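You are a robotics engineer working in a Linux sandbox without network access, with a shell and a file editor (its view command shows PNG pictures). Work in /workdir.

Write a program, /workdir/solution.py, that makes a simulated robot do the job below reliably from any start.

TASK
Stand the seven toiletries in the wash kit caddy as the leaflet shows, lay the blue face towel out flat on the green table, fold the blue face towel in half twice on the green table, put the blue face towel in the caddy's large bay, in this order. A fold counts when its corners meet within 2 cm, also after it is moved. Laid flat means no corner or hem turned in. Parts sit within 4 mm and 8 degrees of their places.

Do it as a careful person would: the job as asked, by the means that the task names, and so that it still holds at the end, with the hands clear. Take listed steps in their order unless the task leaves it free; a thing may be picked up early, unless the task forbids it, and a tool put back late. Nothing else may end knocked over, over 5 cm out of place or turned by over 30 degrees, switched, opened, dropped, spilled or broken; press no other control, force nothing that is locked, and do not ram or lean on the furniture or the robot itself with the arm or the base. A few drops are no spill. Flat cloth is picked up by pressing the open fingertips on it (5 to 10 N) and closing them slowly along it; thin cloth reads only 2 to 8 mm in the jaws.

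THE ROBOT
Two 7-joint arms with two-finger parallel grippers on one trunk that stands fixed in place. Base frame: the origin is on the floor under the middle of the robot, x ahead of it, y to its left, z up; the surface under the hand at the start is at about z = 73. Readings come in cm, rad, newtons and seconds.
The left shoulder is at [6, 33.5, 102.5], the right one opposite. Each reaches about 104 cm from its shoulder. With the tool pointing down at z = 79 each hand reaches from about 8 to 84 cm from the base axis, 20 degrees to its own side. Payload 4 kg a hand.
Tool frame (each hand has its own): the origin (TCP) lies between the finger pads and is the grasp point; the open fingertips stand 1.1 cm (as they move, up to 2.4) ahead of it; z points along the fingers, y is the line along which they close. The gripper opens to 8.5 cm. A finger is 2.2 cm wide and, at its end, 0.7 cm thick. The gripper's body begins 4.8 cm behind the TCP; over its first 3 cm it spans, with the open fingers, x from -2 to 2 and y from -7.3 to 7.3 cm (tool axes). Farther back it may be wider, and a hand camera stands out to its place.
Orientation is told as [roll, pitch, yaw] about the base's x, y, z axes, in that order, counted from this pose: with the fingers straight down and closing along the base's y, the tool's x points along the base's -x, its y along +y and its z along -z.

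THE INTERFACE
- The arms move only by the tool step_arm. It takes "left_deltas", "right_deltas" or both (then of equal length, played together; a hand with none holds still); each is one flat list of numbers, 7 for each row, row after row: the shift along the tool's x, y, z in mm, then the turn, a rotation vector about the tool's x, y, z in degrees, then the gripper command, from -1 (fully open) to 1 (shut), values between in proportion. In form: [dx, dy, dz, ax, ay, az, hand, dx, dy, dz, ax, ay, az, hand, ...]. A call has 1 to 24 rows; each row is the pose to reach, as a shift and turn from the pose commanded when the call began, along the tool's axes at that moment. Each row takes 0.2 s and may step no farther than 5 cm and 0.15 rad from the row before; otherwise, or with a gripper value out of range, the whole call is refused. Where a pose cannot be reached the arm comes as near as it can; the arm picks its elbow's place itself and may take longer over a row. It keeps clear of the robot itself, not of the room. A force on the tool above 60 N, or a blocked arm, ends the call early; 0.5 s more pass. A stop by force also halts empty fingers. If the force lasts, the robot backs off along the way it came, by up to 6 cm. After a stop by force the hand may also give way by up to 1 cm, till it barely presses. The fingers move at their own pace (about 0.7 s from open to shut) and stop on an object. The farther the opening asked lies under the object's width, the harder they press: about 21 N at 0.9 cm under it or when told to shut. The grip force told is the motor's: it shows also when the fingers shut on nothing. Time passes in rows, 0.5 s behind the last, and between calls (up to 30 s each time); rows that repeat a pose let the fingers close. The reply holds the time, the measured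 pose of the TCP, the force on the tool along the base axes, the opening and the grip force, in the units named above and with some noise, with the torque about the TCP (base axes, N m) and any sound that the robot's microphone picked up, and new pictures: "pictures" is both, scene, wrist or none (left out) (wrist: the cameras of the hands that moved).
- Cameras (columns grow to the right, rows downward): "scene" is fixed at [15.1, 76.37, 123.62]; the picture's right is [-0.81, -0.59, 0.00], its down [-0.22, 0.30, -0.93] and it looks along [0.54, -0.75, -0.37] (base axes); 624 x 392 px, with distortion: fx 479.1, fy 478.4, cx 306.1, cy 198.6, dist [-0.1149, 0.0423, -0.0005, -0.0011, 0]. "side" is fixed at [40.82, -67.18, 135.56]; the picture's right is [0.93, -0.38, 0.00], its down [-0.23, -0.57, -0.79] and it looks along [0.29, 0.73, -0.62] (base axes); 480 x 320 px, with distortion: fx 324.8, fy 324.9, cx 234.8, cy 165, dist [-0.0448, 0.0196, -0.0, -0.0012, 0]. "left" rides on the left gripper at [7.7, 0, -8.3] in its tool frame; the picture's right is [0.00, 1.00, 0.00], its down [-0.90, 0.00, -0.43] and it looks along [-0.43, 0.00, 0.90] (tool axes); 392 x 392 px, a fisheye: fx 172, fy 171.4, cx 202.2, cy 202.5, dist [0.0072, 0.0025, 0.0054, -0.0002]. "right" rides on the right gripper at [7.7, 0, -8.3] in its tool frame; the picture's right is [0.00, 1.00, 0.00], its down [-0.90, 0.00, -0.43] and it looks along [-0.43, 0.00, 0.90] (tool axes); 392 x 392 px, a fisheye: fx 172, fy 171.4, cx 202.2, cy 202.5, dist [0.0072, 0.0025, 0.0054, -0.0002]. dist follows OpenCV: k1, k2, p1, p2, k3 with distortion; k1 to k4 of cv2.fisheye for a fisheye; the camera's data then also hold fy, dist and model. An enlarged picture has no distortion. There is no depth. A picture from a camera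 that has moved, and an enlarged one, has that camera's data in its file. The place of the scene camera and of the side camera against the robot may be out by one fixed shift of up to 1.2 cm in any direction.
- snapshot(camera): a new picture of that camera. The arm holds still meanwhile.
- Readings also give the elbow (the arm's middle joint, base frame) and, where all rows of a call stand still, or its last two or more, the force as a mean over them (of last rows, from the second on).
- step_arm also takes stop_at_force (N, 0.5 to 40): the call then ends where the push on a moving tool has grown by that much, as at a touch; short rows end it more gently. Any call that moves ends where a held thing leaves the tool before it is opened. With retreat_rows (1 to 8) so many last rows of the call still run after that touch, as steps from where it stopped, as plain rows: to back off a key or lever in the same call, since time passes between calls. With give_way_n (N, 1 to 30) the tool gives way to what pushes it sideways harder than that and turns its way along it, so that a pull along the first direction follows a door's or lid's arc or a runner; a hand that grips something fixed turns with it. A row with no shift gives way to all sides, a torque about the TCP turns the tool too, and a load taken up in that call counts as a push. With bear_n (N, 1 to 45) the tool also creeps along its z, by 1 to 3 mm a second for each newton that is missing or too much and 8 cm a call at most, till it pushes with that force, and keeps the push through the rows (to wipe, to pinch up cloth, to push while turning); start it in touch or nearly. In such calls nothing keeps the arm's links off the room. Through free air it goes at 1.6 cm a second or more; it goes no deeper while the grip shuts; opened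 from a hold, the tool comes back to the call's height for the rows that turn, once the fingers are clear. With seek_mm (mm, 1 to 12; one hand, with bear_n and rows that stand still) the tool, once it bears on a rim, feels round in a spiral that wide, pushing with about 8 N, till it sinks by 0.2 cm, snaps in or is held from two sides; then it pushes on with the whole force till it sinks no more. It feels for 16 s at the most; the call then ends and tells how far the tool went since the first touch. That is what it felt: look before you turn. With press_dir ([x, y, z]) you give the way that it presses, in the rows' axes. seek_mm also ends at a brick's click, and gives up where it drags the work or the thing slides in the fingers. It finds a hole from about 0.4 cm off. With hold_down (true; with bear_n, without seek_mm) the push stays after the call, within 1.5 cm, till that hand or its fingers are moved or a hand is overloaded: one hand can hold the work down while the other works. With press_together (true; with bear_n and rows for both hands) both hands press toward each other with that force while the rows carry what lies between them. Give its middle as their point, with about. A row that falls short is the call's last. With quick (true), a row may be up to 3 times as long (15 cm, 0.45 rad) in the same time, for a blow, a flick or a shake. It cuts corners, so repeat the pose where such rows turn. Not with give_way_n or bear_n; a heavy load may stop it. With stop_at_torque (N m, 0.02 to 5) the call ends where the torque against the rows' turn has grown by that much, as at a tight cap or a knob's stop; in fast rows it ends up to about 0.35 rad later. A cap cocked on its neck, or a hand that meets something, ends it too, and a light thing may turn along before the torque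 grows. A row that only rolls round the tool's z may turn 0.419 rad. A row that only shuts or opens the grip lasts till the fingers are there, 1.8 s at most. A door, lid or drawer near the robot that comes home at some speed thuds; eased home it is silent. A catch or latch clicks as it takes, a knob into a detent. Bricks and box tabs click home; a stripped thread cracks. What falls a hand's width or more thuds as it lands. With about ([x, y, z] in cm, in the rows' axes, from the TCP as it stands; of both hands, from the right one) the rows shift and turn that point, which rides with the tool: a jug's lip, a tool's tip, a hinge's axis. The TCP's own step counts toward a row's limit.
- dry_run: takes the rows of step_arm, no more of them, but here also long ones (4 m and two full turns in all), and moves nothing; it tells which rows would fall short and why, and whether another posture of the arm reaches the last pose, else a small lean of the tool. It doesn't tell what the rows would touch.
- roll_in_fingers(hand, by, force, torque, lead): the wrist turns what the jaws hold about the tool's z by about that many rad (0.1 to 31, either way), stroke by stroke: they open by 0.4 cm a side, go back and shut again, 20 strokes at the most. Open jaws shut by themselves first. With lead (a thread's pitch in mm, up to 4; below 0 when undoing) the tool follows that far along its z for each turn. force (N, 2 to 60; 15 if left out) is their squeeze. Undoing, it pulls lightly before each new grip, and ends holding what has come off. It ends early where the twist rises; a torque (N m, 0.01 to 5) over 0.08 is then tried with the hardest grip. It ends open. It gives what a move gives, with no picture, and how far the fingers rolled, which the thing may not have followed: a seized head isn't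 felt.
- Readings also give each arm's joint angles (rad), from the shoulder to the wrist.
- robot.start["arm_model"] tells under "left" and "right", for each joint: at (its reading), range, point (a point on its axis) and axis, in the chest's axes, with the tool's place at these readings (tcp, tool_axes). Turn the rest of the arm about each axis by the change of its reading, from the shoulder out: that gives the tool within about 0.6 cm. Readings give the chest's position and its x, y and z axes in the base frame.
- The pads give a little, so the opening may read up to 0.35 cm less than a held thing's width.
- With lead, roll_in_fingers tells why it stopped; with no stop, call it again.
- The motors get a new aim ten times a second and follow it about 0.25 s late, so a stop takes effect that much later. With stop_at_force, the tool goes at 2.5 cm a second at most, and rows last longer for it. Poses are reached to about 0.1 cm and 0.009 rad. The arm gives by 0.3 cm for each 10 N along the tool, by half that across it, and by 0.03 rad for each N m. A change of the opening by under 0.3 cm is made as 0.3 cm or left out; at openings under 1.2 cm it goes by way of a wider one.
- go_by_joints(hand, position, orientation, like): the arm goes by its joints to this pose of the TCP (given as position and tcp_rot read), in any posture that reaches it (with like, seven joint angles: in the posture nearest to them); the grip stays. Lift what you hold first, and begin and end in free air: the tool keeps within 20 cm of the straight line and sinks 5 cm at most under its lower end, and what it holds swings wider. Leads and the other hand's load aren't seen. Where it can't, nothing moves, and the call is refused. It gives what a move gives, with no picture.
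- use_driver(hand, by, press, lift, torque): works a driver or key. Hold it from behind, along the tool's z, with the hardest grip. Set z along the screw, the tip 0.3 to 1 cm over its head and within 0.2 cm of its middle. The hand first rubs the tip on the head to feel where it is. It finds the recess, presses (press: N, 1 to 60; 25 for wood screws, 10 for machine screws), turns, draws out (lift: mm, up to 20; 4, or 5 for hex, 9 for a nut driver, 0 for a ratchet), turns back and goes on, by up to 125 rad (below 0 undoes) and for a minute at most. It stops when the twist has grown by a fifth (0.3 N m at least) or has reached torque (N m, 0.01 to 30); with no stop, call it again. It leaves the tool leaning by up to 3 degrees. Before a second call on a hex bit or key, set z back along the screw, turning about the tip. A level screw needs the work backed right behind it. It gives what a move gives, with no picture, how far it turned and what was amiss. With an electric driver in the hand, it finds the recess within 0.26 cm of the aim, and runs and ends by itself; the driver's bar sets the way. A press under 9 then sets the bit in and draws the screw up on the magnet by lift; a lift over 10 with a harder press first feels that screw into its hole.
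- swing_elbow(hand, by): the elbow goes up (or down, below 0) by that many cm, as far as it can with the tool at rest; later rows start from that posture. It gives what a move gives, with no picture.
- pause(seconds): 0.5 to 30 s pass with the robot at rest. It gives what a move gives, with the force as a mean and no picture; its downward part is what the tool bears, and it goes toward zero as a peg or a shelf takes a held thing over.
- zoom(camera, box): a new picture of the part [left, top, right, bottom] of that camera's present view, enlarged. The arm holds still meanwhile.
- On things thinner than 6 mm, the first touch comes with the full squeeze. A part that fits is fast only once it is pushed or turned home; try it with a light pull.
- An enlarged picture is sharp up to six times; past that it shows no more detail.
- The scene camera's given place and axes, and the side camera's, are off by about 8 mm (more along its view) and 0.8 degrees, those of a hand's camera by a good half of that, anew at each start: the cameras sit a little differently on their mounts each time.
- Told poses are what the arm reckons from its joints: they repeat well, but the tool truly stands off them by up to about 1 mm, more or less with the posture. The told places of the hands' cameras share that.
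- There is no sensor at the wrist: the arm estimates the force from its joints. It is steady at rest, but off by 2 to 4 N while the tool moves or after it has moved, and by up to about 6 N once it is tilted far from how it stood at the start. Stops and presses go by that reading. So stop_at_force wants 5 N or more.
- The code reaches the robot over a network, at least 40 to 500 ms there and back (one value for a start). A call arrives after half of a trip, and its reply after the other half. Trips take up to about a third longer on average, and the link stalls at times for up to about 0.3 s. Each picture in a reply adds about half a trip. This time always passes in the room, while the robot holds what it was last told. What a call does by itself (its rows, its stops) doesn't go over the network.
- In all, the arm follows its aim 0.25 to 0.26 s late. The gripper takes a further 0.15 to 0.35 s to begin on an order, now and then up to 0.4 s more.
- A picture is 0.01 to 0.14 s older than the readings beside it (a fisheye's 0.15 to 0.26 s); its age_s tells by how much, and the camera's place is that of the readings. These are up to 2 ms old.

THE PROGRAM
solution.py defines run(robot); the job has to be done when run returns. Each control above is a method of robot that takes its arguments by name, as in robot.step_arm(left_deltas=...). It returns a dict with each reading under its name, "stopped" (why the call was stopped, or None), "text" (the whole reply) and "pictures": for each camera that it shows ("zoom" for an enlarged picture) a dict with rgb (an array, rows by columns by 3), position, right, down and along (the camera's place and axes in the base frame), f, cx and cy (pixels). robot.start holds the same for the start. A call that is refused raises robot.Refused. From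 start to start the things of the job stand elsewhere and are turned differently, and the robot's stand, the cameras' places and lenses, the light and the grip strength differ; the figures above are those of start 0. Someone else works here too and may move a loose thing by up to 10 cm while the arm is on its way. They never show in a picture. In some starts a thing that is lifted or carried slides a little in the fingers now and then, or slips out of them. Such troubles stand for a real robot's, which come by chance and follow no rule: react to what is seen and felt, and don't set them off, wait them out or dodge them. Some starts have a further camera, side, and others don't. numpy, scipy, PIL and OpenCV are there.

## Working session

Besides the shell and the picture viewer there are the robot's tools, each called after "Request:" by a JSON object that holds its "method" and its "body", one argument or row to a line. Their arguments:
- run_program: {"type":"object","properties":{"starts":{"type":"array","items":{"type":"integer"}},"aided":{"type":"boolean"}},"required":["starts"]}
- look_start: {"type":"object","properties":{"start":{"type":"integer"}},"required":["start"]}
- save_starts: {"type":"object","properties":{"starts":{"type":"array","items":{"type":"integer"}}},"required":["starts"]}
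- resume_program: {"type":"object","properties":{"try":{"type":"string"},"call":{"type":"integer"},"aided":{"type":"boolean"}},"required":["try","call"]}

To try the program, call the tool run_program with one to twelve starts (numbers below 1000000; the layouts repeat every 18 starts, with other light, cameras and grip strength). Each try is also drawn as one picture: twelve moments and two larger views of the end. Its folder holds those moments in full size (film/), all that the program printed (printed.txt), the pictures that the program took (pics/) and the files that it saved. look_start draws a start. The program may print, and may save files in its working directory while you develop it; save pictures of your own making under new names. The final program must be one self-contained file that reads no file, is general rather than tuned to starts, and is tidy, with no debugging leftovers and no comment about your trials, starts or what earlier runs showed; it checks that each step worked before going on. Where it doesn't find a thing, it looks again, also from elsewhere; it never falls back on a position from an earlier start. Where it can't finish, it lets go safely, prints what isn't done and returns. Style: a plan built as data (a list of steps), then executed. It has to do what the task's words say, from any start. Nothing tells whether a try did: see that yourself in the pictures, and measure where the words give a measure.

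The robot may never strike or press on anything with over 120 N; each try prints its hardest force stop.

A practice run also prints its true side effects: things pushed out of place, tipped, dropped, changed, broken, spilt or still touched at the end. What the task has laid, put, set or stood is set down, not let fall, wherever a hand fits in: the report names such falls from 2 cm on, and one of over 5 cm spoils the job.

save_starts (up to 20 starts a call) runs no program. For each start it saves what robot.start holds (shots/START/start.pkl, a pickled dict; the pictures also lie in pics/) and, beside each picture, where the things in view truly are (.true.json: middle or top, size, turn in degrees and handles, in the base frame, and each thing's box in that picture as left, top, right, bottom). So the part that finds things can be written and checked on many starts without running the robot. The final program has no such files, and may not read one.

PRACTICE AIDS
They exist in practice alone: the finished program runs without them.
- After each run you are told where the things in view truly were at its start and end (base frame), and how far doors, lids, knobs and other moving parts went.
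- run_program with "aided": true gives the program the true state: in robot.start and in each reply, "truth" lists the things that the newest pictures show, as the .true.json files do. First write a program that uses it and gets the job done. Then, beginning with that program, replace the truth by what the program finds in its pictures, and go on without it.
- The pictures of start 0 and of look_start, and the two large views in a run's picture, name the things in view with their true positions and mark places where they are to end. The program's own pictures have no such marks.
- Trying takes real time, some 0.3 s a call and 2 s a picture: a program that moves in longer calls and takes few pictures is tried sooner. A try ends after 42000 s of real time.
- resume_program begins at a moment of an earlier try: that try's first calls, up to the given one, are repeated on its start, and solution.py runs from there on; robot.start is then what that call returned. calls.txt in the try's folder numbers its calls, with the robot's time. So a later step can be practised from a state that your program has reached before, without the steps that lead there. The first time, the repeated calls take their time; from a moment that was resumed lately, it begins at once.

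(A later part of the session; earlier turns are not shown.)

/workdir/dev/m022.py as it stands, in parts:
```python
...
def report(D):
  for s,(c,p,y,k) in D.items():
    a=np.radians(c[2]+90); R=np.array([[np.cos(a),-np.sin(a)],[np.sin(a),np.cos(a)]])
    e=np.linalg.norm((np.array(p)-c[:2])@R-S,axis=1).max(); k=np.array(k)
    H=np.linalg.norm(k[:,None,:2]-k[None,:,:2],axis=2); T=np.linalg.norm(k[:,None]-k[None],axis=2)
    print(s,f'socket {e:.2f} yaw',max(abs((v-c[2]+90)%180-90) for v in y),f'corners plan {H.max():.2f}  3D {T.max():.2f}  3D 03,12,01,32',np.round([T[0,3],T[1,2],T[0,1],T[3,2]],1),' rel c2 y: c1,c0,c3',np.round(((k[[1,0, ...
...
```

Request:
{"method": "run_program", "body": {
  "starts": [342,343,344,345,346,347,348,349,350,351,352,353],
  "aided": false
}}

```text
start 342: the program ran to its end; ended at 642 s after 424 calls; force stops 0; side effects: none; picture: runs/025_start342/film.png
truly, at the start (base frame, cm): wash kit caddy middle [68.3, -17.0, 74.2], turned -90.0 degrees; shampoo bottle middle [42.0, -16.0, 77.4], turned -10.0 degrees; cologne bottle middle [73.1, -32.0, 77.4], turned 170.0 degrees; mouthwash bottle middle [41.9, -29.3, 76.9], turned -152.0 degrees; lotion bottle middle [61.0, -31.8, 77.0], turned 88.0 degrees; soap box middle [48.8, -13.9, 76.6], turned -121.0 degrees; toothpaste box middle [51.0, -31.6, 78.2], turned -32.0 degrees; talc box middle [51.5, 11.9, 76.8], turned 148.0 degrees; blue face towel middle [67.7, 12.7, 74.7], its own corners [[66.6, 15.3, 73.3], [58.6, 10.3, 76.1], [74.8, 0.6, 73.3], [75.7, 25.5, 73.6]], 44% lying open; green table top [74.7, 32.0, 73.0], turned -90.0 degrees; caddy's large bay top [73.1, -17.0, 73.4], turned -90.0 degrees; price block middle [46.2, 30.0, 75.0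], turned -90.0 degrees; orange plug middle [49.6, -42.2, 73.5], turned 0.0 degrees; green plug middle [45.2, -42.1, 73.6], turned 0.0 degrees; red plug middle [54.2, -42.2, 73.5], turned 0.0 degrees; blue plug middle [58.7, -53.5, 73.6], turned 0.0 degrees
truly, at the end (base frame, cm): wash kit caddy middle [68.3, -17.0, 74.2], turned -90.0 degrees; shampoo bottle middle [61.5, -10.4, 77.8], turned 21.0 degrees; cologne bottle middle [61.5, -14.9, 77.8], turned 170.0 degrees; mouthwash bottle middle [61.4, -19.5, 77.3], turned 180.0 degrees; lotion bottle middle [61.4, -23.8, 77.4], turned 90.0 degrees; soap box middle [56.1, -11.4, 77.0], turned -90.0 degrees; toothpaste box middle [56.3, -17.6, 78.6], turned -90.0 degrees; talc box middle [56.1, -23.0, 77.2], turned -90.0 degrees; blue face towel middle [72.5, -17.2, 74.9], its own corners [[79.4, -24.7, 74.6], [79.0, -24.2, 74.2], [78.8, -23.8, 73.7], [79.3, -23.4, 75.8]], 26% lying open; green table top [74.7, 32.0, 73.0], turned -90.0 degrees; caddy's large bay top [73.1, -17.0, 73.4], turned -90.0 degrees; wash kit leaflet middle [94.3, -13.4, 86.3], turned -92.0 degrees; red plug middle [54.2, -42.2, 73.5], turned 0.0 degrees; orange plug middle [49.6, -42.2, 73.5], turned 0.0 degrees; price block middle [46.2, 30.0, 75.0], turned -90.0 degrees; green plug middle [45.2, -42.1, 73.6], turned 0.0 degrees
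lay the towel out flat: the check failed
all steps are done

start 343: the program ran to its end; ended at 724 s after 404 calls; force stops 0; side effects: none; picture: runs/025_start343/film.png
truly, at the start (base frame, cm): wash kit caddy middle [58.5, -25.0, 74.2], turned -88.0 degrees; shampoo bottle middle [43.1, -8.9, 77.4], turned 22.0 degrees; cologne bottle middle [40.9, -37.6, 77.4], turned -180.0 degrees; mouthwash bottle middle [32.7, -29.9, 76.9], turned 74.0 degrees; lotion bottle middle [62.6, -39.0, 77.0], turned -101.0 degrees; soap box middle [36.2, -21.7, 76.6], turned 105.0 degrees; toothpaste box middle [39.1, -33.3, 78.2], turned 0.0 degrees; talc box middle [36.3, -10.1, 76.8], turned 173.0 degrees; blue face towel middle [56.9, 11.9, 74.8], its own corners [[56.1, 13.5, 73.3], [47.5, 7.4, 75.3], [64.4, 0.3, 73.3], [64.8, 24.4, 73.5]], 41% lying open; green table top [64.7, 27.0, 73.0], turned -90.0 degrees; caddy's large bay top [63.3, -24.8, 73.4], turned -88.0 degrees; red plug middle [44.2, -47.2, 73.5], turned 0.0 degrees; orange plug middle [39.6, -47.2, 73.5], turned 0.0 degrees; green plug middle [35.2, -47.1, 73.6], turned 0.0 degrees; blue plug middle [48.7, -58.6, 73.6], turned 0.0 degrees; price block middle [36.2, 25.0, 75.0], turned -90.0 degrees
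truly, at the end (base frame, cm): wash kit caddy middle [58.5, -25.0, 74.2], turned -88.0 degrees; shampoo bottle middle [51.4, -18.6, 77.8], turned 71.0 degrees; cologne bottle middle [51.5, -23.1, 77.8], turned 176.0 degrees; mouthwash bottle middle [51.6, -27.6, 77.3], turned 56.0 degrees; lotion bottle middle [51.9, -32.0, 77.4], turned -105.0 degrees; soap box middle [46.3, -19.8, 77.0], turned 92.0 degrees; toothpaste box middle [46.4, -26.0, 78.6], turned 92.0 degrees; talc box middle [46.5, -31.3, 77.2], turned -88.0 degrees; blue face towel middle [63.6, -24.8, 74.7], its own corners [[70.2, -31.9, 74.9], [69.8, -32.6, 74.1], [69.9, -32.0, 73.7], [69.3, -31.3, 75.6]], 25% lying open; green table top [64.7, 27.0, 73.0], turned -90.0 degrees; caddy's large bay top [63.3, -24.8, 73.4], turned -88.0 degrees; wash kit leaflet middle [84.6, -19.5, 86.3], turned -90.0 degrees; red plug middle [44.2, -47.2, 73.5], turned 0.0 degrees; yellow t-shirt middle [51.9, 48.0, 75.2], its own corners (two of the hem, then the upper outer ends) [[46.9, 45.7, 73.3], [52.3, 48.6, 73.2], [55.1, 41.8, 73.1], [47.5, 59.5, 73.1]], the middle of its top edge [56.4, 51.5, 73.2], 22% lying open; orange plug middle [39.6, -47.2, 73.5], turned 0.0 degrees; green plug middle [35.2, -47.1, 73.6], turned 0.0 degrees
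lay the towel out flat: the check failed
all steps are done

start 344: the program ran to its end; ended at 651 s after 412 calls; force stops 0; side effects: none; picture: runs/025_start344/film.png
truly, at the start (base frame, cm): wash kit caddy middle [57.4, -16.0, 74.2], turned -89.0 degrees; shampoo bottle middle [40.8, -1.1, 77.4], turned 1.0 degrees; cologne bottle middle [39.0, -16.7, 77.4], turned 36.0 degrees; mouthwash bottle middle [64.3, -30.3, 76.9], turned -156.0 degrees; lotion bottle middle [37.6, -29.9, 77.0], turned -138.0 degrees; soap box middle [37.1, -9.7, 76.6], turned -42.0 degrees; toothpaste box middle [41.5, 5.9, 78.2], turned -48.0 degrees; talc box middle [37.5, -23.3, 76.8], turned 70.0 degrees; blue face towel middle [53.6, 15.2, 74.7], its own corners [[52.5, 16.9, 73.3], [43.3, 11.5, 75.1], [60.1, 2.4, 73.3], [63.2, 27.4, 73.5]], 44% lying open; green table top [64.7, 32.0, 73.0], turned -90.0 degrees; caddy's large bay top [62.2, -15.9, 73.4], turned -89.0 degrees; price block middle [36.2, 30.0, 75.0], turned -90.0 degrees; red plug middle [44.2, -42.2, 73.5], turned 0.0 degrees; orange plug middle [39.6, -42.2, 73.5], turned 0.0 degrees; green plug middle [35.2, -42.1, 73.6], turned 0.0 degrees; yellow t-shirt middle [51.9, 53.0, 75.2], its own corners (two of the hem, then the upper outer ends) [[46.9, 50.7, 73.3], [52.3, 53.6, 73.2], [55.1, 46.8, 73.1], [47.5, 64.5, 73.1]], the middle of its top edge [56.4, 56.5, 73.2], 22% lying open
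truly, at the end (base frame, cm): wash kit caddy middle [57.4, -16.0, 74.2], turned -89.0 degrees; shampoo bottle middle [50.5, -9.5, 77.8], turned 4.0 degrees; cologne bottle middle [50.6, -13.9, 77.8], turned 24.0 degrees; mouthwash bottle middle [50.6, -18.6, 77.3], turned -153.0 degrees; lotion bottle middle [50.7, -23.0, 77.4], turned -135.0 degrees; soap box middle [45.3, -10.6, 77.0], turned 91.0 degrees; toothpaste box middle [45.4, -16.7, 78.6], turned -89.0 degrees; talc box middle [45.4, -22.2, 77.2], turned 91.0 degrees; blue face towel middle [62.0, -15.8, 74.8], its own corners [[68.2, -23.5, 74.3], [67.7, -23.3, 73.8], [68.2, -22.5, 73.7], [68.4, -22.2, 76.0]], 26% lying open; green table top [64.7, 32.0, 73.0], turned -90.0 degrees; caddy's large bay top [62.2, -15.9, 73.4], turned -89.0 degrees; yellow t-shirt middle [51.9, 53.0, 75.2], its own corners (two of the hem, then the upper outer ends) [[46.9, 50.7, 73.3], [52.3, 53.6, 73.2], [55.1, 46.8, 73.1], [47.5, 64.5, 73.1]], the middle of its top edge [56.4, 56.5, 73.2], 22% lying open; wash kit leaflet middle [84.8, -13.8, 86.3], turned -89.0 degrees; red plug middle [44.2, -42.2, 73.5], turned 0.0 degrees; price block middle [36.2, 30.0, 75.0], turned -90.0 degrees; orange plug middle [39.6, -42.2, 73.5], turned 0.0 degrees
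lay the towel out flat: the check failed
all steps are done

start 345: the program ran to its end; ended at 634 s after 386 calls; force stops 0; side effects: none; picture: runs/025_start345/film.png
truly, at the start (base frame, cm): wash kit caddy middle [58.4, -29.1, 74.2], turned -93.0 degrees; shampoo bottle middle [68.4, -43.4, 77.4], turned -44.0 degrees; cologne bottle middle [44.8, -13.1, 77.4], turned 26.0 degrees; mouthwash bottle middle [38.1, -22.8, 76.9], turned -10.0 degrees; lotion bottle middle [32.4, -44.2, 77.0], turned -16.0 degrees; soap box middle [33.1, -13.0, 76.6], turned 93.0 degrees; toothpaste box middle [34.6, -36.3, 78.2], turned -118.0 degrees; talc box middle [40.7, 2.2, 76.8], turned -25.0 degrees; blue face towel middle [59.9, 7.0, 74.7], its own corners [[59.0, 8.7, 73.3], [49.3, 3.5, 74.7], [66.5, -6.6, 73.3], [70.2, 18.6, 73.5]], 46% lying open; green table top [64.7, 22.0, 73.0], turned -90.0 degrees; caddy's large bay top [63.2, -29.4, 73.4], turned -93.0 degrees; price block middle [36.2, 20.0, 75.0], turned -90.0 degrees; red plug middle [44.2, -52.2, 73.5], turned 0.0 degrees; orange plug middle [39.6, -52.2, 73.5], turned 0.0 degrees; green plug middle [35.2, -52.1, 73.6], turned 0.0 degrees; blue plug middle [48.7, -63.6, 73.6], turned 0.0 degrees
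truly, at the end (base frame, cm): wash kit caddy middle [58.5, -29.1, 74.2], turned -93.0 degrees; shampoo bottle middle [52.0, -22.0, 77.8], turned -49.0 degrees; cologne bottle middle [51.6, -26.6, 77.8], turned 24.0 degrees; mouthwash bottle middle [51.4, -31.0, 77.3], turned -11.0 degrees; lotion bottle middle [51.2, -35.4, 77.4], turned -18.0 degrees; soap box middle [46.7, -22.8, 77.0], turned 87.0 degrees; toothpaste box middle [46.3, -28.9, 78.6], turned -94.0 degrees; talc box middle [46.0, -34.3, 77.2], turned 87.0 degrees; blue face towel middle [62.9, -29.2, 74.8], its own corners [[68.9, -37.1, 74.8], [67.9, -37.7, 74.1], [68.2, -37.0, 73.7], [68.9, -36.2, 75.9]], 26% lying open; green table top [64.7, 22.0, 73.0], turned -90.0 degrees; caddy's large bay top [63.2, -29.4, 73.4], turned -93.0 degrees; red plug middle [44.2, -52.2, 73.5], turned 0.0 degrees; yellow t-shirt middle [51.9, 43.0, 75.2], its own corners (two of the hem, then the upper outer ends) [[46.9, 40.7, 73.3], [52.3, 43.6, 73.2], [55.1, 36.8, 73.1], [47.5, 54.5, 73.1]], the middle of its top edge [56.4, 46.5, 73.2], 22% lying open; orange plug middle [39.6, -52.2, 73.5], turned 0.0 degrees; wash kit leaflet middle [86.8, -20.3, 86.3], turned -94.0 degrees; green plug middle [35.2, -52.1, 73.6], turned 0.0 degrees
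all steps are done

start 346: the program ran to its end; ended at 665 s after 405 calls; force stops 0; side effects: none; picture: runs/025_start346/film.png
truly, at the start (base frame, cm): wash kit caddy middle [63.4, -25.8, 74.2], turned -93.0 degrees; shampoo bottle middle [44.3, -26.0, 77.4], turned 79.0 degrees; cologne bottle middle [38.0, -29.1, 77.4], turned -10.0 degrees; mouthwash bottle middle [73.7, -42.8, 76.9], turned 171.0 degrees; lotion bottle middle [50.5, -39.9, 77.0], turned -23.0 degrees; soap box middle [41.3, -14.3, 76.6], turned -92.0 degrees; toothpaste box middle [41.9, -38.9, 78.2], turned -3.0 degrees; talc box middle [46.0, 1.6, 76.8], turned -122.0 degrees; blue face towel middle [59.4, 6.2, 74.7], its own corners [[58.2, 8.5, 73.3], [49.3, 1.5, 76.8], [62.3, -6.4, 73.3], [70.0, 17.3, 73.5]], 43% lying open; green table top [69.7, 22.0, 73.0], turned -90.0 degrees; caddy's large bay top [68.2, -26.1, 73.4], turned -93.0 degrees; red plug middle [49.2, -52.2, 73.5], turned 0.0 degrees; orange plug middle [44.6, -52.2, 73.5], turned 0.0 degrees; blue plug middle [53.7, -63.6, 73.6], turned 0.0 degrees; green plug middle [40.2, -52.1, 73.6], turned 0.0 degrees; red lead middle [49.2, -65.4, 73.3]
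truly, at the end (base frame, cm): wash kit caddy middle [63.4, -25.9, 74.2], turned -93.0 degrees; shampoo bottle middle [56.8, -18.9, 77.8], turned 100.0 degrees; cologne bottle middle [56.6, -23.3, 77.8], turned -12.0 degrees; mouthwash bottle middle [56.3, -27.8, 77.3], turned 169.0 degrees; lotion bottle middle [56.0, -32.3, 77.4], turned -56.0 degrees; soap box middle [51.7, -19.6, 77.0], turned -93.0 degrees; toothpaste box middle [51.1, -25.7, 78.6], turned 87.0 degrees; talc box middle [51.0, -31.1, 77.2], turned -94.0 degrees; blue face towel middle [68.2, -26.3, 74.9], its own corners [[73.5, -34.7, 74.3], [73.4, -34.0, 73.8], [73.7, -33.3, 73.7], [73.5, -33.7, 75.9]], 26% lying open; green table top [69.7, 22.0, 73.0], turned -90.0 degrees; caddy's large bay top [68.2, -26.1, 73.4], turned -93.0 degrees; wash kit leaflet middle [91.6, -19.9, 86.3], turned -90.0 degrees; red plug middle [49.2, -52.2, 73.5], turned 0.0 degrees; yellow t-shirt middle [56.9, 43.0, 75.2], its own corners (two of the hem, then the upper outer ends) [[51.9, 40.6, 73.3], [57.3, 43.6, 73.2], [60.1, 36.8, 73.1], [52.5, 54.5, 73.1]], the middle of its top edge [61.4, 46.5, 73.2], 22% lying open; orange plug middle [44.6, -52.2, 73.5], turned 0.0 degrees; green plug middle [40.2, -52.1, 73.6], turned 0.0 degrees
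lay the towel out flat: the check failed
all steps are done

start 347: the program ran to its end; ended at 662 s after 428 calls; force stops 0; side effects: none; picture: runs/025_start347/film.png
truly, at the start (base frame, cm): wash kit caddy middle [58.3, -27.0, 74.2], turned -90.0 degrees; shampoo bottle middle [36.6, -33.6, 77.4], turned -1.0 degrees; cologne bottle middle [44.3, -41.9, 77.4], turned 39.0 degrees; mouthwash bottle middle [67.0, -42.8, 76.9], turned 49.0 degrees; lotion bottle middle [37.2, -41.4, 77.0], turned -69.0 degrees; soap box middle [35.0, -5.3, 76.6], turned 148.0 degrees; toothpaste box middle [36.0, -16.1, 78.2], turned -170.0 degrees; talc box middle [50.7, -42.9, 76.8], turned 161.0 degrees; blue face towel middle [52.0, 4.5, 74.8], its own corners [[51.5, 6.2, 73.3], [43.2, 0.3, 75.7], [60.4, -6.6, 73.3], [57.8, 18.4, 73.5]], 43% lying open; green table top [64.7, 22.0, 73.0], turned -90.0 degrees; caddy's large bay top [63.1, -27.0, 73.4], turned -90.0 degrees; price block middle [36.2, 20.0, 75.0], turned -90.0 degrees; red plug middle [44.2, -52.2, 73.5], turned 0.0 degrees; orange plug middle [39.6, -52.2, 73.5], turned 0.0 degrees; green plug middle [35.2, -52.1, 73.6], turned 0.0 degrees; blue plug middle [48.7, -63.5, 73.6], turned 0.0 degrees
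truly, at the end (base frame, cm): wash kit caddy middle [58.3, -27.0, 74.2], turned -90.0 degrees; shampoo bottle middle [51.4, -20.3, 77.8], turned 1.0 degrees; cologne bottle middle [51.4, -25.0, 77.8], turned -4.0 degrees; mouthwash bottle middle [51.5, -29.3, 77.3], turned 51.0 degrees; lotion bottle middle [51.4, -33.7, 77.4], turned -67.0 degrees; soap box middle [46.2, -21.4, 77.0], turned -90.0 degrees; toothpaste box middle [46.1, -27.6, 78.6], turned -90.0 degrees; talc box middle [46.2, -33.0, 77.2], turned -90.0 degrees; blue face towel middle [62.9, -26.7, 74.9], its own corners [[69.2, -34.2, 74.6], [67.4, -35.2, 73.7], [68.6, -34.1, 73.7], [68.0, -33.8, 75.6]], 25% lying open; green table top [64.7, 22.0, 73.0], turned -90.0 degrees; caddy's large bay top [63.1, -27.0, 73.4], turned -90.0 degrees; wash kit leaflet middle [84.8, -23.7, 86.3], turned -89.0 degrees; yellow t-shirt middle [51.9, 43.0, 75.2], its own corners (two of the hem, then the upper outer ends) [[46.8, 40.7, 73.3], [52.3, 43.6, 73.2], [55.1, 36.8, 73.1], [47.5, 54.5, 73.1]], the middle of its top edge [56.4, 46.5, 73.2], 22% lying open; red plug middle [44.2, -52.2, 73.5], turned 0.0 degrees; orange plug middle [39.6, -52.2, 73.5], turned 0.0 degrees; green plug middle [35.2, -52.1, 73.6], turned 0.0 degrees
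all steps are done

start 348: the program ran to its end; ended at 671 s after 417 calls; force stops 0; side effects: none; picture: runs/025_start348/film.png
truly, at the start (base frame, cm): wash kit caddy middle [63.3, -32.0, 74.2], turned -90.0 degrees; shampoo bottle middle [44.3, -32.8, 77.4], turned -42.0 degrees; cologne bottle middle [39.4, -41.2, 77.4], turned 7.0 degrees; mouthwash bottle middle [71.7, -45.9, 76.9], turned 12.0 degrees; lotion bottle middle [45.2, -43.7, 77.0], turned -156.0 degrees; soap box middle [45.2, -11.3, 76.6], turned 144.0 degrees; toothpaste box middle [43.0, -17.0, 78.2], turned -163.0 degrees; talc box middle [43.0, -21.8, 76.8], turned 161.0 degrees; blue face towel middle [61.6, 0.7, 74.6], its own corners [[60.7, 2.2, 73.3], [52.3, -3.8, 75.3], [69.8, -10.9, 73.3], [69.3, 14.8, 73.5]], 45% lying open; green table top [69.7, 17.0, 73.0], turned -90.0 degrees; caddy's large bay top [68.1, -32.0, 73.4], turned -90.0 degrees; price block middle [41.2, 15.0, 75.0], turned -90.0 degrees; red plug middle [49.2, -57.2, 73.5], turned 0.0 degrees; orange plug middle [44.6, -57.2, 73.5], turned 0.0 degrees; green plug middle [40.2, -57.1, 73.6], turned 0.0 degrees; yellow t-shirt middle [56.9, 38.0, 75.2], its own corners (two of the hem, then the upper outer ends) [[51.9, 35.6, 73.3], [57.3, 38.6, 73.2], [60.1, 31.8, 73.1], [52.5, 49.5, 73.1]], the middle of its top edge [61.4, 41.5, 73.2], 22% lying open
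truly, at the end (base frame, cm): wash kit caddy middle [63.3, -32.0, 74.2], turned -90.0 degrees; shampoo bottle middle [56.5, -25.4, 77.8], turned -41.0 degrees; cologne bottle middle [56.4, -29.9, 77.8], turned -21.0 degrees; mouthwash bottle middle [56.4, -34.5, 77.3], turned 14.0 degrees; lotion bottle middle [56.4, -38.8, 77.4], turned -147.0 degrees; soap box middle [51.1, -26.5, 77.0], turned -89.0 degrees; toothpaste box middle [51.2, -32.6, 78.6], turned -90.0 degrees; talc box middle [51.1, -38.0, 77.2], turned -90.0 degrees; blue face towel middle [68.4, -32.3, 74.9], its own corners [[74.6, -39.9, 74.8], [74.3, -39.8, 74.2], [74.2, -39.7, 73.7], [74.3, -39.0, 75.8]], 25% lying open; green table top [69.7, 17.0, 73.0], turned -90.0 degrees; caddy's large bay top [68.1, -32.0, 73.4], turned -90.0 degrees; wash kit leaflet middle [89.5, -28.8, 86.3], turned -92.0 degrees; red plug middle [49.2, -57.2, 73.5], turned 0.0 degrees; orange plug middle [44.6, -57.2, 73.5], turned 0.0 degrees; red dish middle [42.9, 72.0, 73.7], turned -90.0 degrees; green plug middle [40.2, -57.1, 73.6], turned 0.0 degrees
lay the towel out flat: the check failed
all steps are done

start 349: the program ran to its end; ended at 802 s after 436 calls; force stops 0; side effects: none; picture: runs/025_start349/film.png
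truly, at the start (base frame, cm): wash kit caddy middle [53.3, -22.0, 74.2], turned -90.0 degrees; shampoo bottle middle [49.2, -36.3, 77.4], turned -49.0 degrees; cologne bottle middle [32.7, -12.3, 77.4], turned 33.0 degrees; mouthwash bottle middle [27.9, -31.3, 76.9], turned 169.0 degrees; lotion bottle middle [35.5, -37.4, 77.0], turned -63.0 degrees; soap box middle [34.1, -29.9, 76.6], turned -82.0 degrees; toothpaste box middle [33.5, -18.9, 78.2], turned 113.0 degrees; talc box middle [33.1, 7.1, 76.8], turned 122.0 degrees; blue face towel middle [45.9, 9.2, 74.7], its own corners [[44.8, 10.5, 73.4], [36.7, 3.6, 75.1], [54.8, -1.8, 73.3], [52.9, 23.4, 73.5]], 44% lying open; green table top [59.7, 27.0, 73.0], turned -90.0 degrees; caddy's large bay top [58.1, -22.0, 73.4], turned -90.0 degrees; red plug middle [39.2, -47.2, 73.5], turned 0.0 degrees; wash kit leaflet middle [80.5, -19.0, 86.3], turned -89.0 degrees; orange plug middle [34.6, -47.2, 73.5], turned 0.0 degrees; blue plug middle [43.7, -58.6, 73.6], turned 0.0 degrees; price block middle [31.2, 25.0, 75.0], turned -90.0 degrees
truly, at the end (base frame, cm): wash kit caddy middle [53.3, -22.0, 74.2], turned -90.0 degrees; shampoo bottle middle [46.4, -15.3, 77.8], turned -48.0 degrees; cologne bottle middle [46.5, -19.8, 77.8], turned 50.0 degrees; mouthwash bottle middle [46.4, -24.3, 77.3], turned 85.0 degrees; lotion bottle middle [46.4, -28.7, 77.4], turned -61.0 degrees; soap box middle [41.2, -16.4, 77.0], turned 90.0 degrees; toothpaste box middle [41.1, -22.6, 78.6], turned 90.0 degrees; talc box middle [41.1, -28.0, 77.2], turned 90.0 degrees; blue face towel middle [58.4, -21.8, 74.8], its own corners [[64.0, -29.9, 74.8], [63.6, -30.2, 74.1], [63.8, -29.5, 73.7], [64.4, -28.5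, 75.9]], 25% lying open; green table top [59.7, 27.0, 73.0], turned -90.0 degrees; caddy's large bay top [58.1, -22.0, 73.4], turned -90.0 degrees; yellow t-shirt middle [46.9, 48.0, 75.2], its own corners (two of the hem, then the upper outer ends) [[41.9, 45.7, 73.3], [47.3, 48.6, 73.2], [50.1, 41.8, 73.1], [42.5, 59.5, 73.1]], the middle of its top edge [51.4, 51.5, 73.2], 22% lying open; wash kit leaflet middle [80.5, -19.0, 86.3], turned -89.0 degrees; red plug middle [39.2, -47.2, 73.5], turned 0.0 degrees; orange plug middle [34.6, -47.2, 73.5], turned 0.0 degrees; green plug middle [30.2, -47.1, 73.6], turned 0.0 degrees
lay the towel out flat: the check failed
lay the towel out flat: the check failed
all steps are done

start 350: the program ran to its end; ended at 801 s after 447 calls; force stops 0; side effects: none; picture: runs/025_start350/film.png
truly, at the start (base frame, cm): wash kit caddy middle [59.0, -26.5, 74.2], turned -93.0 degrees; shampoo bottle middle [33.8, -31.2, 77.4], turned -143.0 degrees; cologne bottle middle [43.6, -41.6, 77.4], turned -38.0 degrees; mouthwash bottle middle [39.4, -19.7, 76.9], turned 1.0 degrees; lotion bottle middle [50.6, -42.6, 77.0], turned 1.0 degrees; soap box middle [38.1, -9.8, 76.6], turned 73.0 degrees; toothpaste box middle [33.8, -24.3, 78.2], turned -179.0 degrees; talc box middle [40.1, -35.9, 76.8], turned 21.0 degrees; blue face towel middle [50.4, 1.6, 74.7], its own corners [[49.8, 4.4, 73.4], [40.3, -5.2, 75.8], [52.6, -10.2, 73.3], [60.4, 12.4, 73.3]], 41% lying open; green table top [64.7, 22.0, 73.0], turned -90.0 degrees; caddy's large bay top [63.8, -26.7, 73.4], turned -93.0 degrees; price block middle [36.2, 20.0, 75.0], turned -90.0 degrees; red plug middle [44.2, -52.2, 73.5],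 turned 0.0 degrees; orange plug middle [39.6, -52.2, 73.5], turned 0.0 degrees; green plug middle [35.2, -52.1, 73.6], turned 0.0 degrees; wash kit leaflet middle [86.2, -20.6, 86.3], turned -90.0 degrees
truly, at the end (base frame, cm): wash kit caddy middle [59.0, -26.5, 74.2], turned -93.0 degrees; shampoo bottle middle [52.4, -19.4, 77.8], turned -144.0 degrees; cologne bottle middle [52.3, -24.1, 77.8], turned -77.0 degrees; mouthwash bottle middle [52.0, -28.5, 77.3], turned 0.0 degrees; lotion bottle middle [51.8, -32.9, 77.4], turned 0.0 degrees; soap box middle [47.1, -20.3, 77.0], turned 87.0 degrees; toothpaste box middle [46.8, -26.5, 78.6], turned -93.0 degrees; talc box middle [46.6, -31.9, 77.2], turned 87.0 degrees; blue face towel middle [63.5, -26.6, 74.8], its own corners [[69.8, -34.1, 74.7], [69.6, -34.2, 73.9], [69.7, -33.2, 73.7], [69.3, -33.3, 75.6]], 26% lying open; green table top [64.7, 22.0, 73.0], turned -90.0 degrees; caddy's large bay top [63.8, -26.7, 73.4], turned -93.0 degrees; wash kit leaflet middle [86.2, -20.6, 86.3], turned -90.0 degrees; yellow t-shirt middle [51.9, 43.0, 75.2], its own corners (two of the hem, then the upper outer ends) [[46.9, 40.7, 73.3], [52.3, 43.6, 73.2], [55.1, 36.8, 73.1], [47.5, 54.5, 73.1]], the middle of its top edge [56.4, 46.5, 73.2], 22% lying open; red plug middle [44.2, -52.2, 73.5], turned 0.0 degrees; orange plug middle [39.6, -52.2, 73.5], turned 0.0 degrees; green plug middle [35.2, -52.1, 73.6], turned 0.0 degrees
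lay the towel out flat: the check failed
all steps are done

start 351: the program ran to its end; ended at 658 s after 435 calls; force stops 0; side effects: none; picture: runs/025_start351/film.png
truly, at the start (base frame, cm): wash kit caddy middle [59.0, -15.4, 74.2], turned -87.0 degrees; shampoo bottle middle [37.7, -7.4, 77.4], turned 155.0 degrees; cologne bottle middle [42.7, -34.0, 77.4], turned 90.0 degrees; mouthwash bottle middle [72.5, -31.2, 76.9], turned -121.0 degrees; lotion bottle middle [30.2, -11.2, 77.0], turned -123.0 degrees; soap box middle [37.9, 8.8, 76.6], turned -172.0 degrees; toothpaste box middle [38.2, -15.5, 78.2], turned -158.0 degrees; talc box middle [36.6, -25.3, 76.8], turned 96.0 degrees; blue face towel middle [57.4, 18.4, 74.9], its own corners [[56.3, 20.0, 73.3], [48.0, 13.6, 74.6], [66.3, 7.0, 73.3], [65.1, 30.9, 73.4]], 40% lying open; green table top [64.7, 32.0, 73.0], turned -90.0 degrees; caddy's large bay top [63.8, -15.1, 73.4], turned -87.0 degrees; red plug middle [44.2, -42.2, 73.5], turned 0.0 degrees; price block middle [36.2, 30.0, 75.0], turned -90.0 degrees; orange plug middle [39.6, -42.2, 73.5], turned 0.0 degrees; green plug middle [35.2, -42.1, 73.6], turned 0.0 degrees; wash kit leaflet middle [87.1, -6.6, 86.3], turned -89.0 degrees
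truly, at the end (base frame, cm): wash kit caddy middle [59.0, -15.4, 74.2], turned -87.0 degrees; shampoo bottle middle [51.7, -9.1, 77.8], turned 167.0 degrees; cologne bottle middle [51.9, -13.7, 77.8], turned 87.0 degrees; mouthwash bottle middle [52.1, -18.1, 77.3], turned -123.0 degrees; lotion bottle middle [52.4, -22.6, 77.4], turned -125.0 degrees; soap box middle [46.6, -10.4, 77.0], turned -87.0 degrees; toothpaste box middle [46.9, -16.6, 78.6], turned -87.0 degrees; talc box middle [47.3, -22.0, 77.2], turned 93.0 degrees; blue face towel middle [63.7, -15.3, 74.8], its own corners [[70.4, -22.7, 74.8], [69.9, -22.8, 74.2], [70.0, -22.5, 73.7], [70.1, -21.4, 75.8]], 25% lying open; green table top [64.7, 32.0, 73.0], turned -90.0 degrees; caddy's large bay top [63.8, -15.1, 73.4], turned -87.0 degrees; yellow t-shirt middle [51.9, 53.0, 75.2], its own corners (two of the hem, then the upper outer ends) [[46.8, 50.7, 73.3], [52.3, 53.6, 73.2], [55.1, 46.8, 73.1], [47.5, 64.5, 73.1]], the middle of its top edge [56.4, 56.5, 73.2], 22% lying open; wash kit leaflet middle [87.1, -6.6, 86.3], turned -89.0 degrees; red plug middle [44.2, -42.2, 73.5], turned 0.0 degrees; price block middle [36.2, 30.0, 75.0], turned -90.0 degrees; orange plug middle [39.6, -42.2, 73.5], turned 0.0 degrees
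lay the towel out flat: the check failed
all steps are done

start 352: the program ran to its end; ended at 935 s after 579 calls; force stops 0; side effects: none; picture: runs/025_start352/film.png
truly, at the start (base frame, cm): wash kit caddy middle [53.5, -16.2, 74.2], turned -91.0 degrees; shampoo bottle middle [55.6, -30.0, 77.4], turned 26.0 degrees; cologne bottle middle [40.2, -31.0, 77.4], turned 104.0 degrees; mouthwash bottle middle [32.1, -28.6, 76.9], turned -29.0 degrees; lotion bottle middle [61.9, -32.8, 77.0], turned -137.0 degrees; soap box middle [33.7, -3.9, 76.6], turned -170.0 degrees; toothpaste box middle [34.2, -14.1, 78.2], turned 72.0 degrees; talc box middle [49.3, -31.2, 76.8], turned -128.0 degrees; blue face towel middle [46.7, 16.0, 74.8], its own corners [[46.6, 18.9, 73.3], [35.7, 9.8, 75.3], [48.3, 3.9, 73.3], [57.1, 25.3, 73.3]], 41% lying open; green table top [59.7, 32.0, 73.0], turned -90.0 degrees; caddy's large bay top [58.3, -16.3, 73.4], turned -91.0 degrees; red plug middle [39.2, -42.2, 73.5], turned 0.0 degrees; price block middle [31.2, 30.0, 75.0], turned -90.0 degrees; orange plug middle [34.6, -42.2, 73.5], turned 0.0 degrees; wash kit leaflet middle [80.1, -13.9, 86.3], turned -88.0 degrees; green plug middle [30.2, -42.1, 73.6], turned 0.0 degrees
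truly, at the end (base frame, cm): wash kit caddy middle [53.5, -16.2, 74.2], turned -91.0 degrees; shampoo bottle middle [46.8, -9.5, 77.8], turned -63.0 degrees; cologne bottle middle [46.7, -14.0, 77.8], turned 69.0 degrees; mouthwash bottle middle [46.7, -18.5, 77.3], turned -27.0 degrees; lotion bottle middle [46.5, -22.9, 77.4], turned -82.0 degrees; soap box middle [41.5, -10.6, 77.0], turned -90.0 degrees; toothpaste box middle [41.3, -16.7, 78.6], turned 89.0 degrees; talc box middle [41.3, -22.1, 77.2], turned -90.0 degrees; blue face towel middle [58.0, -16.1, 74.8], its own corners [[64.5, -23.5, 74.9], [63.8, -24.2, 74.1], [63.8, -23.4, 73.7], [63.9, -22.9, 75.5]], 25% lying open; green table top [59.7, 32.0, 73.0], turned -90.0 degrees; caddy's large bay top [58.3, -16.3, 73.4], turned -91.0 degrees; yellow t-shirt middle [46.9, 53.0, 75.2], its own corners (two of the hem, then the upper outer ends) [[41.9, 50.7, 73.3], [47.3, 53.6, 73.2], [50.1, 46.8, 73.1], [42.5, 64.5, 73.1]], the middle of its top edge [51.4, 56.5, 73.2], 22% lying open; wash kit leaflet middle [80.1, -13.9, 86.3], turned -88.0 degrees; red plug middle [39.2, -42.2, 73.5], turned 0.0 degrees; price block middle [31.2, 30.0, 75.0], turned -90.0 degrees; orange plug middle [34.6, -42.2, 73.5], turned 0.0 degrees
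stand the lotion bottle in the caddy: the lotion bottle slipped out of the fingers
stand the lotion bottle in the caddy: the lotion bottle slipped out of the fingers
lay the towel out flat: the check failed
all steps are done

start 353: the program ran to its end; ended at 654 s after 402 calls; force stops 0; side effects: none; picture: runs/025_start353/film.png
truly, at the start (base frame, cm): wash kit caddy middle [61.2, -27.8, 74.2], turned -91.0 degrees; shampoo bottle middle [41.6, -20.9, 77.4], turned -126.0 degrees; cologne bottle middle [43.1, -37.7, 77.4], turned 136.0 degrees; mouthwash bottle middle [46.6, -43.7, 76.9], turned 43.0 degrees; lotion bottle middle [64.1, -43.2, 77.0], turned -110.0 degrees; soap box middle [47.3, -13.2, 76.6], turned 159.0 degrees; toothpaste box middle [40.8, 7.6, 78.2], turned -100.0 degrees; talc box middle [40.9, -5.8, 76.8], turned 71.0 degrees; blue face towel middle [63.6, 0.5, 74.8], its own corners [[62.7, 2.5, 73.3], [53.7, -3.5, 75.1], [70.8, -11.8, 73.3], [72.8, 12.2, 73.3]], 41% lying open; green table top [69.7, 22.0, 73.0], turned -90.0 degrees; caddy's large bay top [66.0, -27.9, 73.4], turned -91.0 degrees; price block middle [41.2, 20.0, 75.0], turned -90.0 degrees; red plug middle [49.2, -52.2, 73.5], turned 0.0 degrees; orange plug middle [44.6, -52.2, 73.5], turned 0.0 degrees; green plug middle [40.2, -52.1, 73.6], turned 0.0 degrees; yellow t-shirt middle [56.9, 43.0, 75.2], its own corners (two of the hem, then the upper outer ends) [[51.9, 40.6, 73.3], [57.3, 43.6, 73.2], [60.1, 36.8, 73.1], [52.5, 54.5, 73.1]], the middle of its top edge [61.4, 46.5, 73.2], 22% lying open
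truly, at the end (base frame, cm): wash kit caddy middle [61.2, -27.8, 74.2], turned -91.0 degrees; shampoo bottle middle [54.4, -21.0, 77.8], turned -127.0 degrees; cologne bottle middle [54.4, -25.4, 77.8], turned 136.0 degrees; mouthwash bottle middle [54.3, -30.0, 77.3], turned 43.0 degrees; lotion bottle middle [54.2, -34.3, 77.4], turned -109.0 degrees; soap box middle [49.3, -21.9, 77.0], turned -91.0 degrees; toothpaste box middle [49.2, -28.1, 78.6], turned -91.0 degrees; talc box middle [49.0, -33.3, 77.2], turned 89.0 degrees; blue face towel middle [65.9, -27.8, 74.8], its own corners [[71.8, -35.8, 74.7], [71.4, -35.7, 74.1], [71.4, -35.1, 73.7], [71.5, -35.1, 75.7]], 26% lying open; green table top [69.7, 22.0, 73.0], turned -90.0 degrees; caddy's large bay top [66.0, -27.9, 73.4], turned -91.0 degrees; red plug middle [49.2, -52.2, 73.5], turned 0.0 degrees; orange plug middle [44.6, -52.2, 73.5], turned 0.0 degrees; wash kit leaflet middle [91.7, -22.1, 86.3], turned -91.0 degrees; green plug middle [40.2, -52.1, 73.6], turned 0.0 degrees; yellow t-shirt middle [56.9, 43.0, 75.2], its own corners (two of the hem, then the upper outer ends) [[51.9, 40.6, 73.3], [57.3, 43.6, 73.2], [60.1, 36.8, 73.1], [52.5, 54.5, 73.1]], the middle of its top edge [61.4, 46.5, 73.2], 22% lying open
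lay the towel out flat: the check failed
all steps are done
```

```bash
cd /workdir && cat dev/m022.py | head -30 | cut -c1-250; cat > dev/m025.py <<'E'
from m022 import report
D={
342:((68.3,-17,-90),[(61.5,-10.4),(61.5,-14.9),(61.4,-19.5),(61.4,-23.8),(56.1,-11.4),(56.3,-17.6),(56.1,-23.0)],(-90,-90,-90),[[79.4,-24.7,74.6],[79.0,-24.2,74.2],[78.8,-23.8,73.7],[79.3,-23.4,75.8]]),
343:((58.5,-25,-88),[(51.4,-18.6),(51.5,-23.1),(51.6,-27.6),(51.9,-32.0),(46.3,-19.8),(46.4,-26.0),(46.5,-31.3)],(92,92,-88),[[70.2,-31.9,74.9],[69.8,-32.6,74.1],[69.9,-32.0,73.7],[69.3,-31.3,75.6]]),
344:((57.4,-16,-89),[(50.5,-9.5),(50.6,-13.9),(50.6,-18.6),(50.7,-23.0),(45.3,-10.6),(45.4,-16.7),(45.4,-22.2)],(91,-89,91),[[68.2,-23.5,74.3],[67.7,-23.3,73.8],[68.2,-22.5,73.7],[68.4,-22.2,76.0]]),
345:((58.5,-29.1,-93),[(52.0,-22.0),(51.6,-26.6),(51.4,-31.0),(51.2,-35.4),(46.7,-22.8),(46.3,-28.9),(46.0,-34.3)],(87,-94,87),[[68.9,-37.1,74.8],[67.9,-37.7,74.1],[68.2,-37.0,73.7],[68.9,-36.2,75.9]]),
346:((63.4,-25.9,-93),[(56.8,-18.9),(56.6,-23.3),(56.3,-27.8),(56.0,-32.3),(51.7,-19.6),(51.1,-25.7),(51.0,-31.1)],(-93,87,-94),[[73.5,-34.7,74.3],[73.4,-34.0,73.8],[73.7,-33.3,73.7],[73.5,-33.7,75.9]]),
347:((58.3,-27,-90),[(51.4,-20.3),(51.4,-25.0),(51.5,-29.3),(51.4,-33.7),(46.2,-21.4),(46.1,-27.6),(46.2,-33.0)],(-90,-90,-90),[[69.2,-34.2,74.6],[67.4,-35.2,73.7],[68.6,-34.1,73.7],[68.0,-33.8,75.6]]),
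348:((63.3,-32,-90),[(56.5,-25.4),(56.4,-29.9),(56.4,-34.5),(56.4,-38.8),(51.1,-26.5),(51.2,-32.6),(51.1,-38.0)],(-89,-90,-90),[[74.6,-39.9,74.8],[74.3,-39.8,74.2],[74.2,-39.7,73.7],[74.3,-39.0,75.8]]),
349:((53.3,-22,-90),[(46.4,-15.3),(46.5,-19.8),(46.4,-24.3),(46.4,-28.7),(41.2,-16.4),(41.1,-22.6),(41.1,-28.0)],(90,90,90),[[64.0,-29.9,74.8],[63.6,-30.2,74.1],[63.8,-29.5,73.7],[64.4,-28.5,75.9]]),
350:((59,-26.5,-93),[(52.4,-19.4),(52.3,-24.1),(52.0,-28.5),(51.8,-32.9),(47.1,-20.3),(46.8,-26.5),(46.6,-31.9)],(87,-93,87),[[69.8,-34.1,74.7],[69.6,-34.2,73.9],[69.7,-33.2,73.7],[69.3,-33.3,75.6]]),
351:((59,-15.4,-87),[(51.7,-9.1),(51.9,-13.7),(52.1,-18.1),(52.4,-22.6),(46.6,-10.4),(46.9,-16.6),(47.3,-22.0)],(-87,-87,93),[[70.4,-22.7,74.8],[69.9,-22.8,74.2],[70.0,-22.5,73.7],[70.1,-21.4,75.8]]),
352:((53.5,-16.2,-91),[(46.8,-9.5),(46.7,-14.0),(46.7,-18.5),(46.5,-22.9),(41.5,-10.6),(41.3,-16.7),(41.3,-22.1)],(-90,89,-90),[[64.5,-23.5,74.9],[63.8,-24.2,74.1],[63.8,-23.4,73.7],[63.9,-22.9,75.5]]),
353:((61.2,-27.8,-91),[(54.4,-21.0),(54.4,-25.4),(54.3,-30.0),(54.2,-34.3),(49.3,-21.9),(49.2,-28.1),(49.0,-33.3)],(-91,-91,89),[[71.8,-35.8,74.7],[71.4,-35.7,74.1],[71.4,-35.1,73.7],[71.5,-35.1,75.7]]),
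}
report(D)
E
cd dev && python3 m025.py | tail -12
```

```text
import numpy as np, itertools
S=np.array([(-6.9,6.6),(-6.9,2.1),(-6.9,-2.4),(-6.9,-6.8),(-12.1,5.6),(-12.1,-0.6),(-12.1,-6.0)])
D={
300:((70.7,-20.6,-95),[(64.5,-13.5),(64.0,-17.8),(63.7,-22.4),(63.2,-26.7),(59.2,-14.0),(58.6,-20.2),(58.1,-25.5)],(85,-95,85),[[81.4,-29.0,73.7],[81.0,-28.2,73.7],[81.4,-27.2,73.7],[81.5,-28.4,75.3]]),
301:((58.3,-17,-90),[(51.4,-10.4),(51.3,-14.9),(51.4,-19.4),(51.4,-23.9),(46.1,-11.4),(46.2,-17.7),(46.1,-23.0)],(-90,-90,90),[[68.9,-24.7,74.8],[68.6,-24.9,74.0],[68.7,-24.1,73.7],[68.1,-23.4,76.0]]),
302:((62.3,-31.4,-84),[(54.8,-25.7),(55.3,-30.1),(55.7,-34.6),(56.2,-38.8),(49.6,-27.1),(50.3,-33.3),(50.9,-38.7)],(96,-84,-84),[[73.8,-38.4,74.5],[73.3,-38.2,74.0],[73.6,-37.4,73.7],[73.5,-37.2,75.7]]),
303:((63.6,-19.8,-90),[(56.7,-13.2),(56.7,-17.7),(56.7,-22.2),(56.8,-26.8),(51.4,-14.2),(51.4,-20.5),(51.6,-25.8)],(-90,90,90),[[74.5,-27.8,74.5],[74.4,-27.1,74.1],[74.3,-26.5,73.7],[74.3,-26.5,75.9]]),
304:((63.7,-26,-89),[(56.7,-19.4),(56.8,-24.0),(56.8,-28.4),(56.8,-32.8),(51.5,-20.5),(51.7,-26.8),(51.6,-32.2)],(91,90,91),[[74.0,-34.8,74.0],[73.6,-33.9,73.8],[74.0,-32.9,73.7],[74.0,-33.7,75.8]]),
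305:((63.8,-21.5,-90),[(56.9,-15.0),(57.0,-19.5),(56.9,-24.0),(57.0,-28.3),(51.6,-16.1),(51.7,-22.3),(51.8,-27.6)],(-89,-90,-89),[[74.7,-29.3,74.8],[74.4,-29.1,74.2],[74.1,-29.3,73.7],[74.2,-28.5,75.8]]),
306:((68.3,-17,-90),[(61.4,-10.4),(61.4,-14.8),(61.4,-19.4),(61.4,-23.8),(56.2,-11.5),(56.2,-17.6),(56.2,-22.9)],(-90,-90,-90),[[80.1,-23.8,74.7],[79.9,-23.7,74.0],[79.8,-22.9,73.7],[80.1,-22.7,75.9]]),
307:((58.5,-25,-88),[(51.4,-18.6),(51.5,-23.1),(51.7,-27.6),(51.9,-32.0),(46.2,-19.8),(46.5,-26.0),(46.6,-31.4)],(92,92,-88),[[69.5,-32.5,74.5],[69.1,-31.9,74.1],[69.3,-31.2,73.7],[69.1,-31.2,75.9]]),
308:((57.4,-16,-89),[(50.5,-9.4),(50.5,-14.0),(50.6,-18.5),(50.6,-22.9),(45.2,-10.6),(45.3,-16.8),(45.4,-22.2)],(91,-89,91),[[68.9,-23.8,74.6],[68.8,-23.8,74.0],[69.0,-23.0,73.7],[69.0,-22.5,76.0]]),
309:((58.5,-29.1,-93),[(51.9,-22.1),(51.6,-26.6),(51.4,-31.1),(51.2,-35.4),(46.7,-22.7),(46.3,-29.0),(45.9,-34.3)],(87,-94,87),[[68.2,-38.5,74.3],[68.2,-37.7,74.0],[68.1,-36.7,73.7],[68.5,-37.3,75.8]]),
310:((63.5,-25.8,-93),[(56.9,-18.9),(56.8,-23.3),(56.3,-27.9),(56.2,-32.3),(51.7,-19.5),(51.3,-25.8),(51.0,-31.3)],(-93,87,-93),[[73.9,-34.5,74.5],[74.0,-34.0,74.1],[74.0,-33.3,73.7],[73.7,-33.3,75.6]]),
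311:((58.3,-27,-90),[(51.4,-20.4),(51.4,-24.8),(51.4,-29.5),(51.4,-33.8),(46.2,-21.4),(46.3,-27.5),(46.1,-33.0)],(-90,-90,-90),[[69.4,-34.5,74.7],[68.6,-35.1,74.0],[69.1,-34.3,73.7],[69.3,-33.9,76.0]]),
}
def report(D):
  for s,(c,p,y,k) in D.items():
    a=np.radians(c[2]+90); R=np.array([[np.cos(a),-np.sin(a)],[np.sin(a),np.cos(a)]])
    e=np.linalg.norm((np.array(p)-c[:2])@R-S,axis=1).max(); k=np.array(k)
    H=np.linalg.norm(k[:,None,:2]-k[None,:,:2],axis=2); T=np.linalg.norm(k[:,None]-k[None],axis=2)
    print(s,f'socket {e:.2f} yaw',max(abs((v-c[2]+90)%180-90) for v in y),f'corners plan {H.max():.2f}  3D {T.max():.2f}  3D 03,12,01,32',np.round([T[0,3],T[1,2],T[0,1],T[3,2]],1),' rel c2 y: c1,c0,c3',np.round(((k[[1,0,3],:2]-k[2,:2])@R).T,1).tolist
if __name__=='__main__': report(D)
342 socket 0.10 yaw 0 corners plan 1.30  3D 2.20  3D 03,12,01,32 [1.8 0.7 0.8 2.2]  rel c2 y: c1,c0,c3 [[0.2, 0.6, 0.5], [-0.4, -0.9, 0.4]]
343 socket 0.17 yaw 0 corners plan 1.39  3D 2.11  3D 03,12,01,32 [1.3 0.7 1.1 2.1]  rel c2 y: c1,c0,c3 [[-0.1, 0.3, -0.6], [-0.6, 0.1, 0.7]]
344 socket 0.18 yaw 0 corners plan 1.32  3D 2.56  3D 03,12,01,32 [2.1 0.9 0.7 2.3]  rel c2 y: c1,c0,c3 [[-0.5, -0.0, 0.2], [-0.8, -1.0, 0.3]]
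345 socket 0.19 yaw 1 corners plan 1.80  3D 2.55  3D 03,12,01,32 [1.4 0.9 1.4 2.4]  rel c2 y: c1,c0,c3 [[-0.3, 0.7, 0.7], [-0.7, -0.1, 0.8]]
346 socket 0.25 yaw 1 corners plan 1.41  3D 2.24  3D 03,12,01,32 [1.9 0.8 0.9 2.2]  rel c2 y: c1,c0,c3 [[-0.3, -0.1, -0.2], [-0.7, -1.4, -0.4]]
347 socket 0.14 yaw 0 corners plan 2.06  3D 2.44  3D 03,12,01,32 [1.6 1.6 2.2 2. ]  rel c2 y: c1,c0,c3 [[-1.2, 0.6, -0.6], [-1.1, -0.1, 0.3]]
348 socket 0.14 yaw 1 corners plan 0.95  3D 2.22  3D 03,12,01,32 [1.4 0.5 0.7 2.2]  rel c2 y: c1,c0,c3 [[0.1, 0.4, 0.1], [-0.1, -0.2, 0.7]]
349 socket 0.14 yaw 0 corners plan 1.88  3D 2.60  3D 03,12,01,32 [1.8 0.8 0.9 2.5]  rel c2 y: c1,c0,c3 [[-0.2, 0.2, 0.6], [-0.7, -0.4, 1.0]]
350 socket 0.16 yaw 0 corners plan 1.00  3D 1.95  3D 03,12,01,32 [1.3 1.  0.8 1.9]  rel c2 y: c1,c0,c3 [[-0.0, 0.1, -0.4], [-1.0, -0.9, -0.1]]
351 socket 0.15 yaw 0 corners plan 1.41  3D 2.37  3D 03,12,01,32 [1.7 0.6 0.8 2.4]  rel c2 y: c1,c0,c3 [[-0.1, 0.4, 0.2], [-0.3, -0.2, 1.1]]
352 socket 0.21 yaw 1 corners plan 1.30  3D 1.91  3D 03,12,01,32 [1.  0.9 1.3 1.9]  rel c2 y: c1,c0,c3 [[0.0, 0.7, 0.1], [-0.8, -0.1, 0.5]]
353 socket 0.29 yaw 0 corners plan 0.81  3D 2.00  3D 03,12,01,32 [1.3 0.7 0.7 2. ]  rel c2 y: c1,c0,c3 [[0.0, 0.4, 0.1], [-0.6, -0.7, 0.0]]
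```

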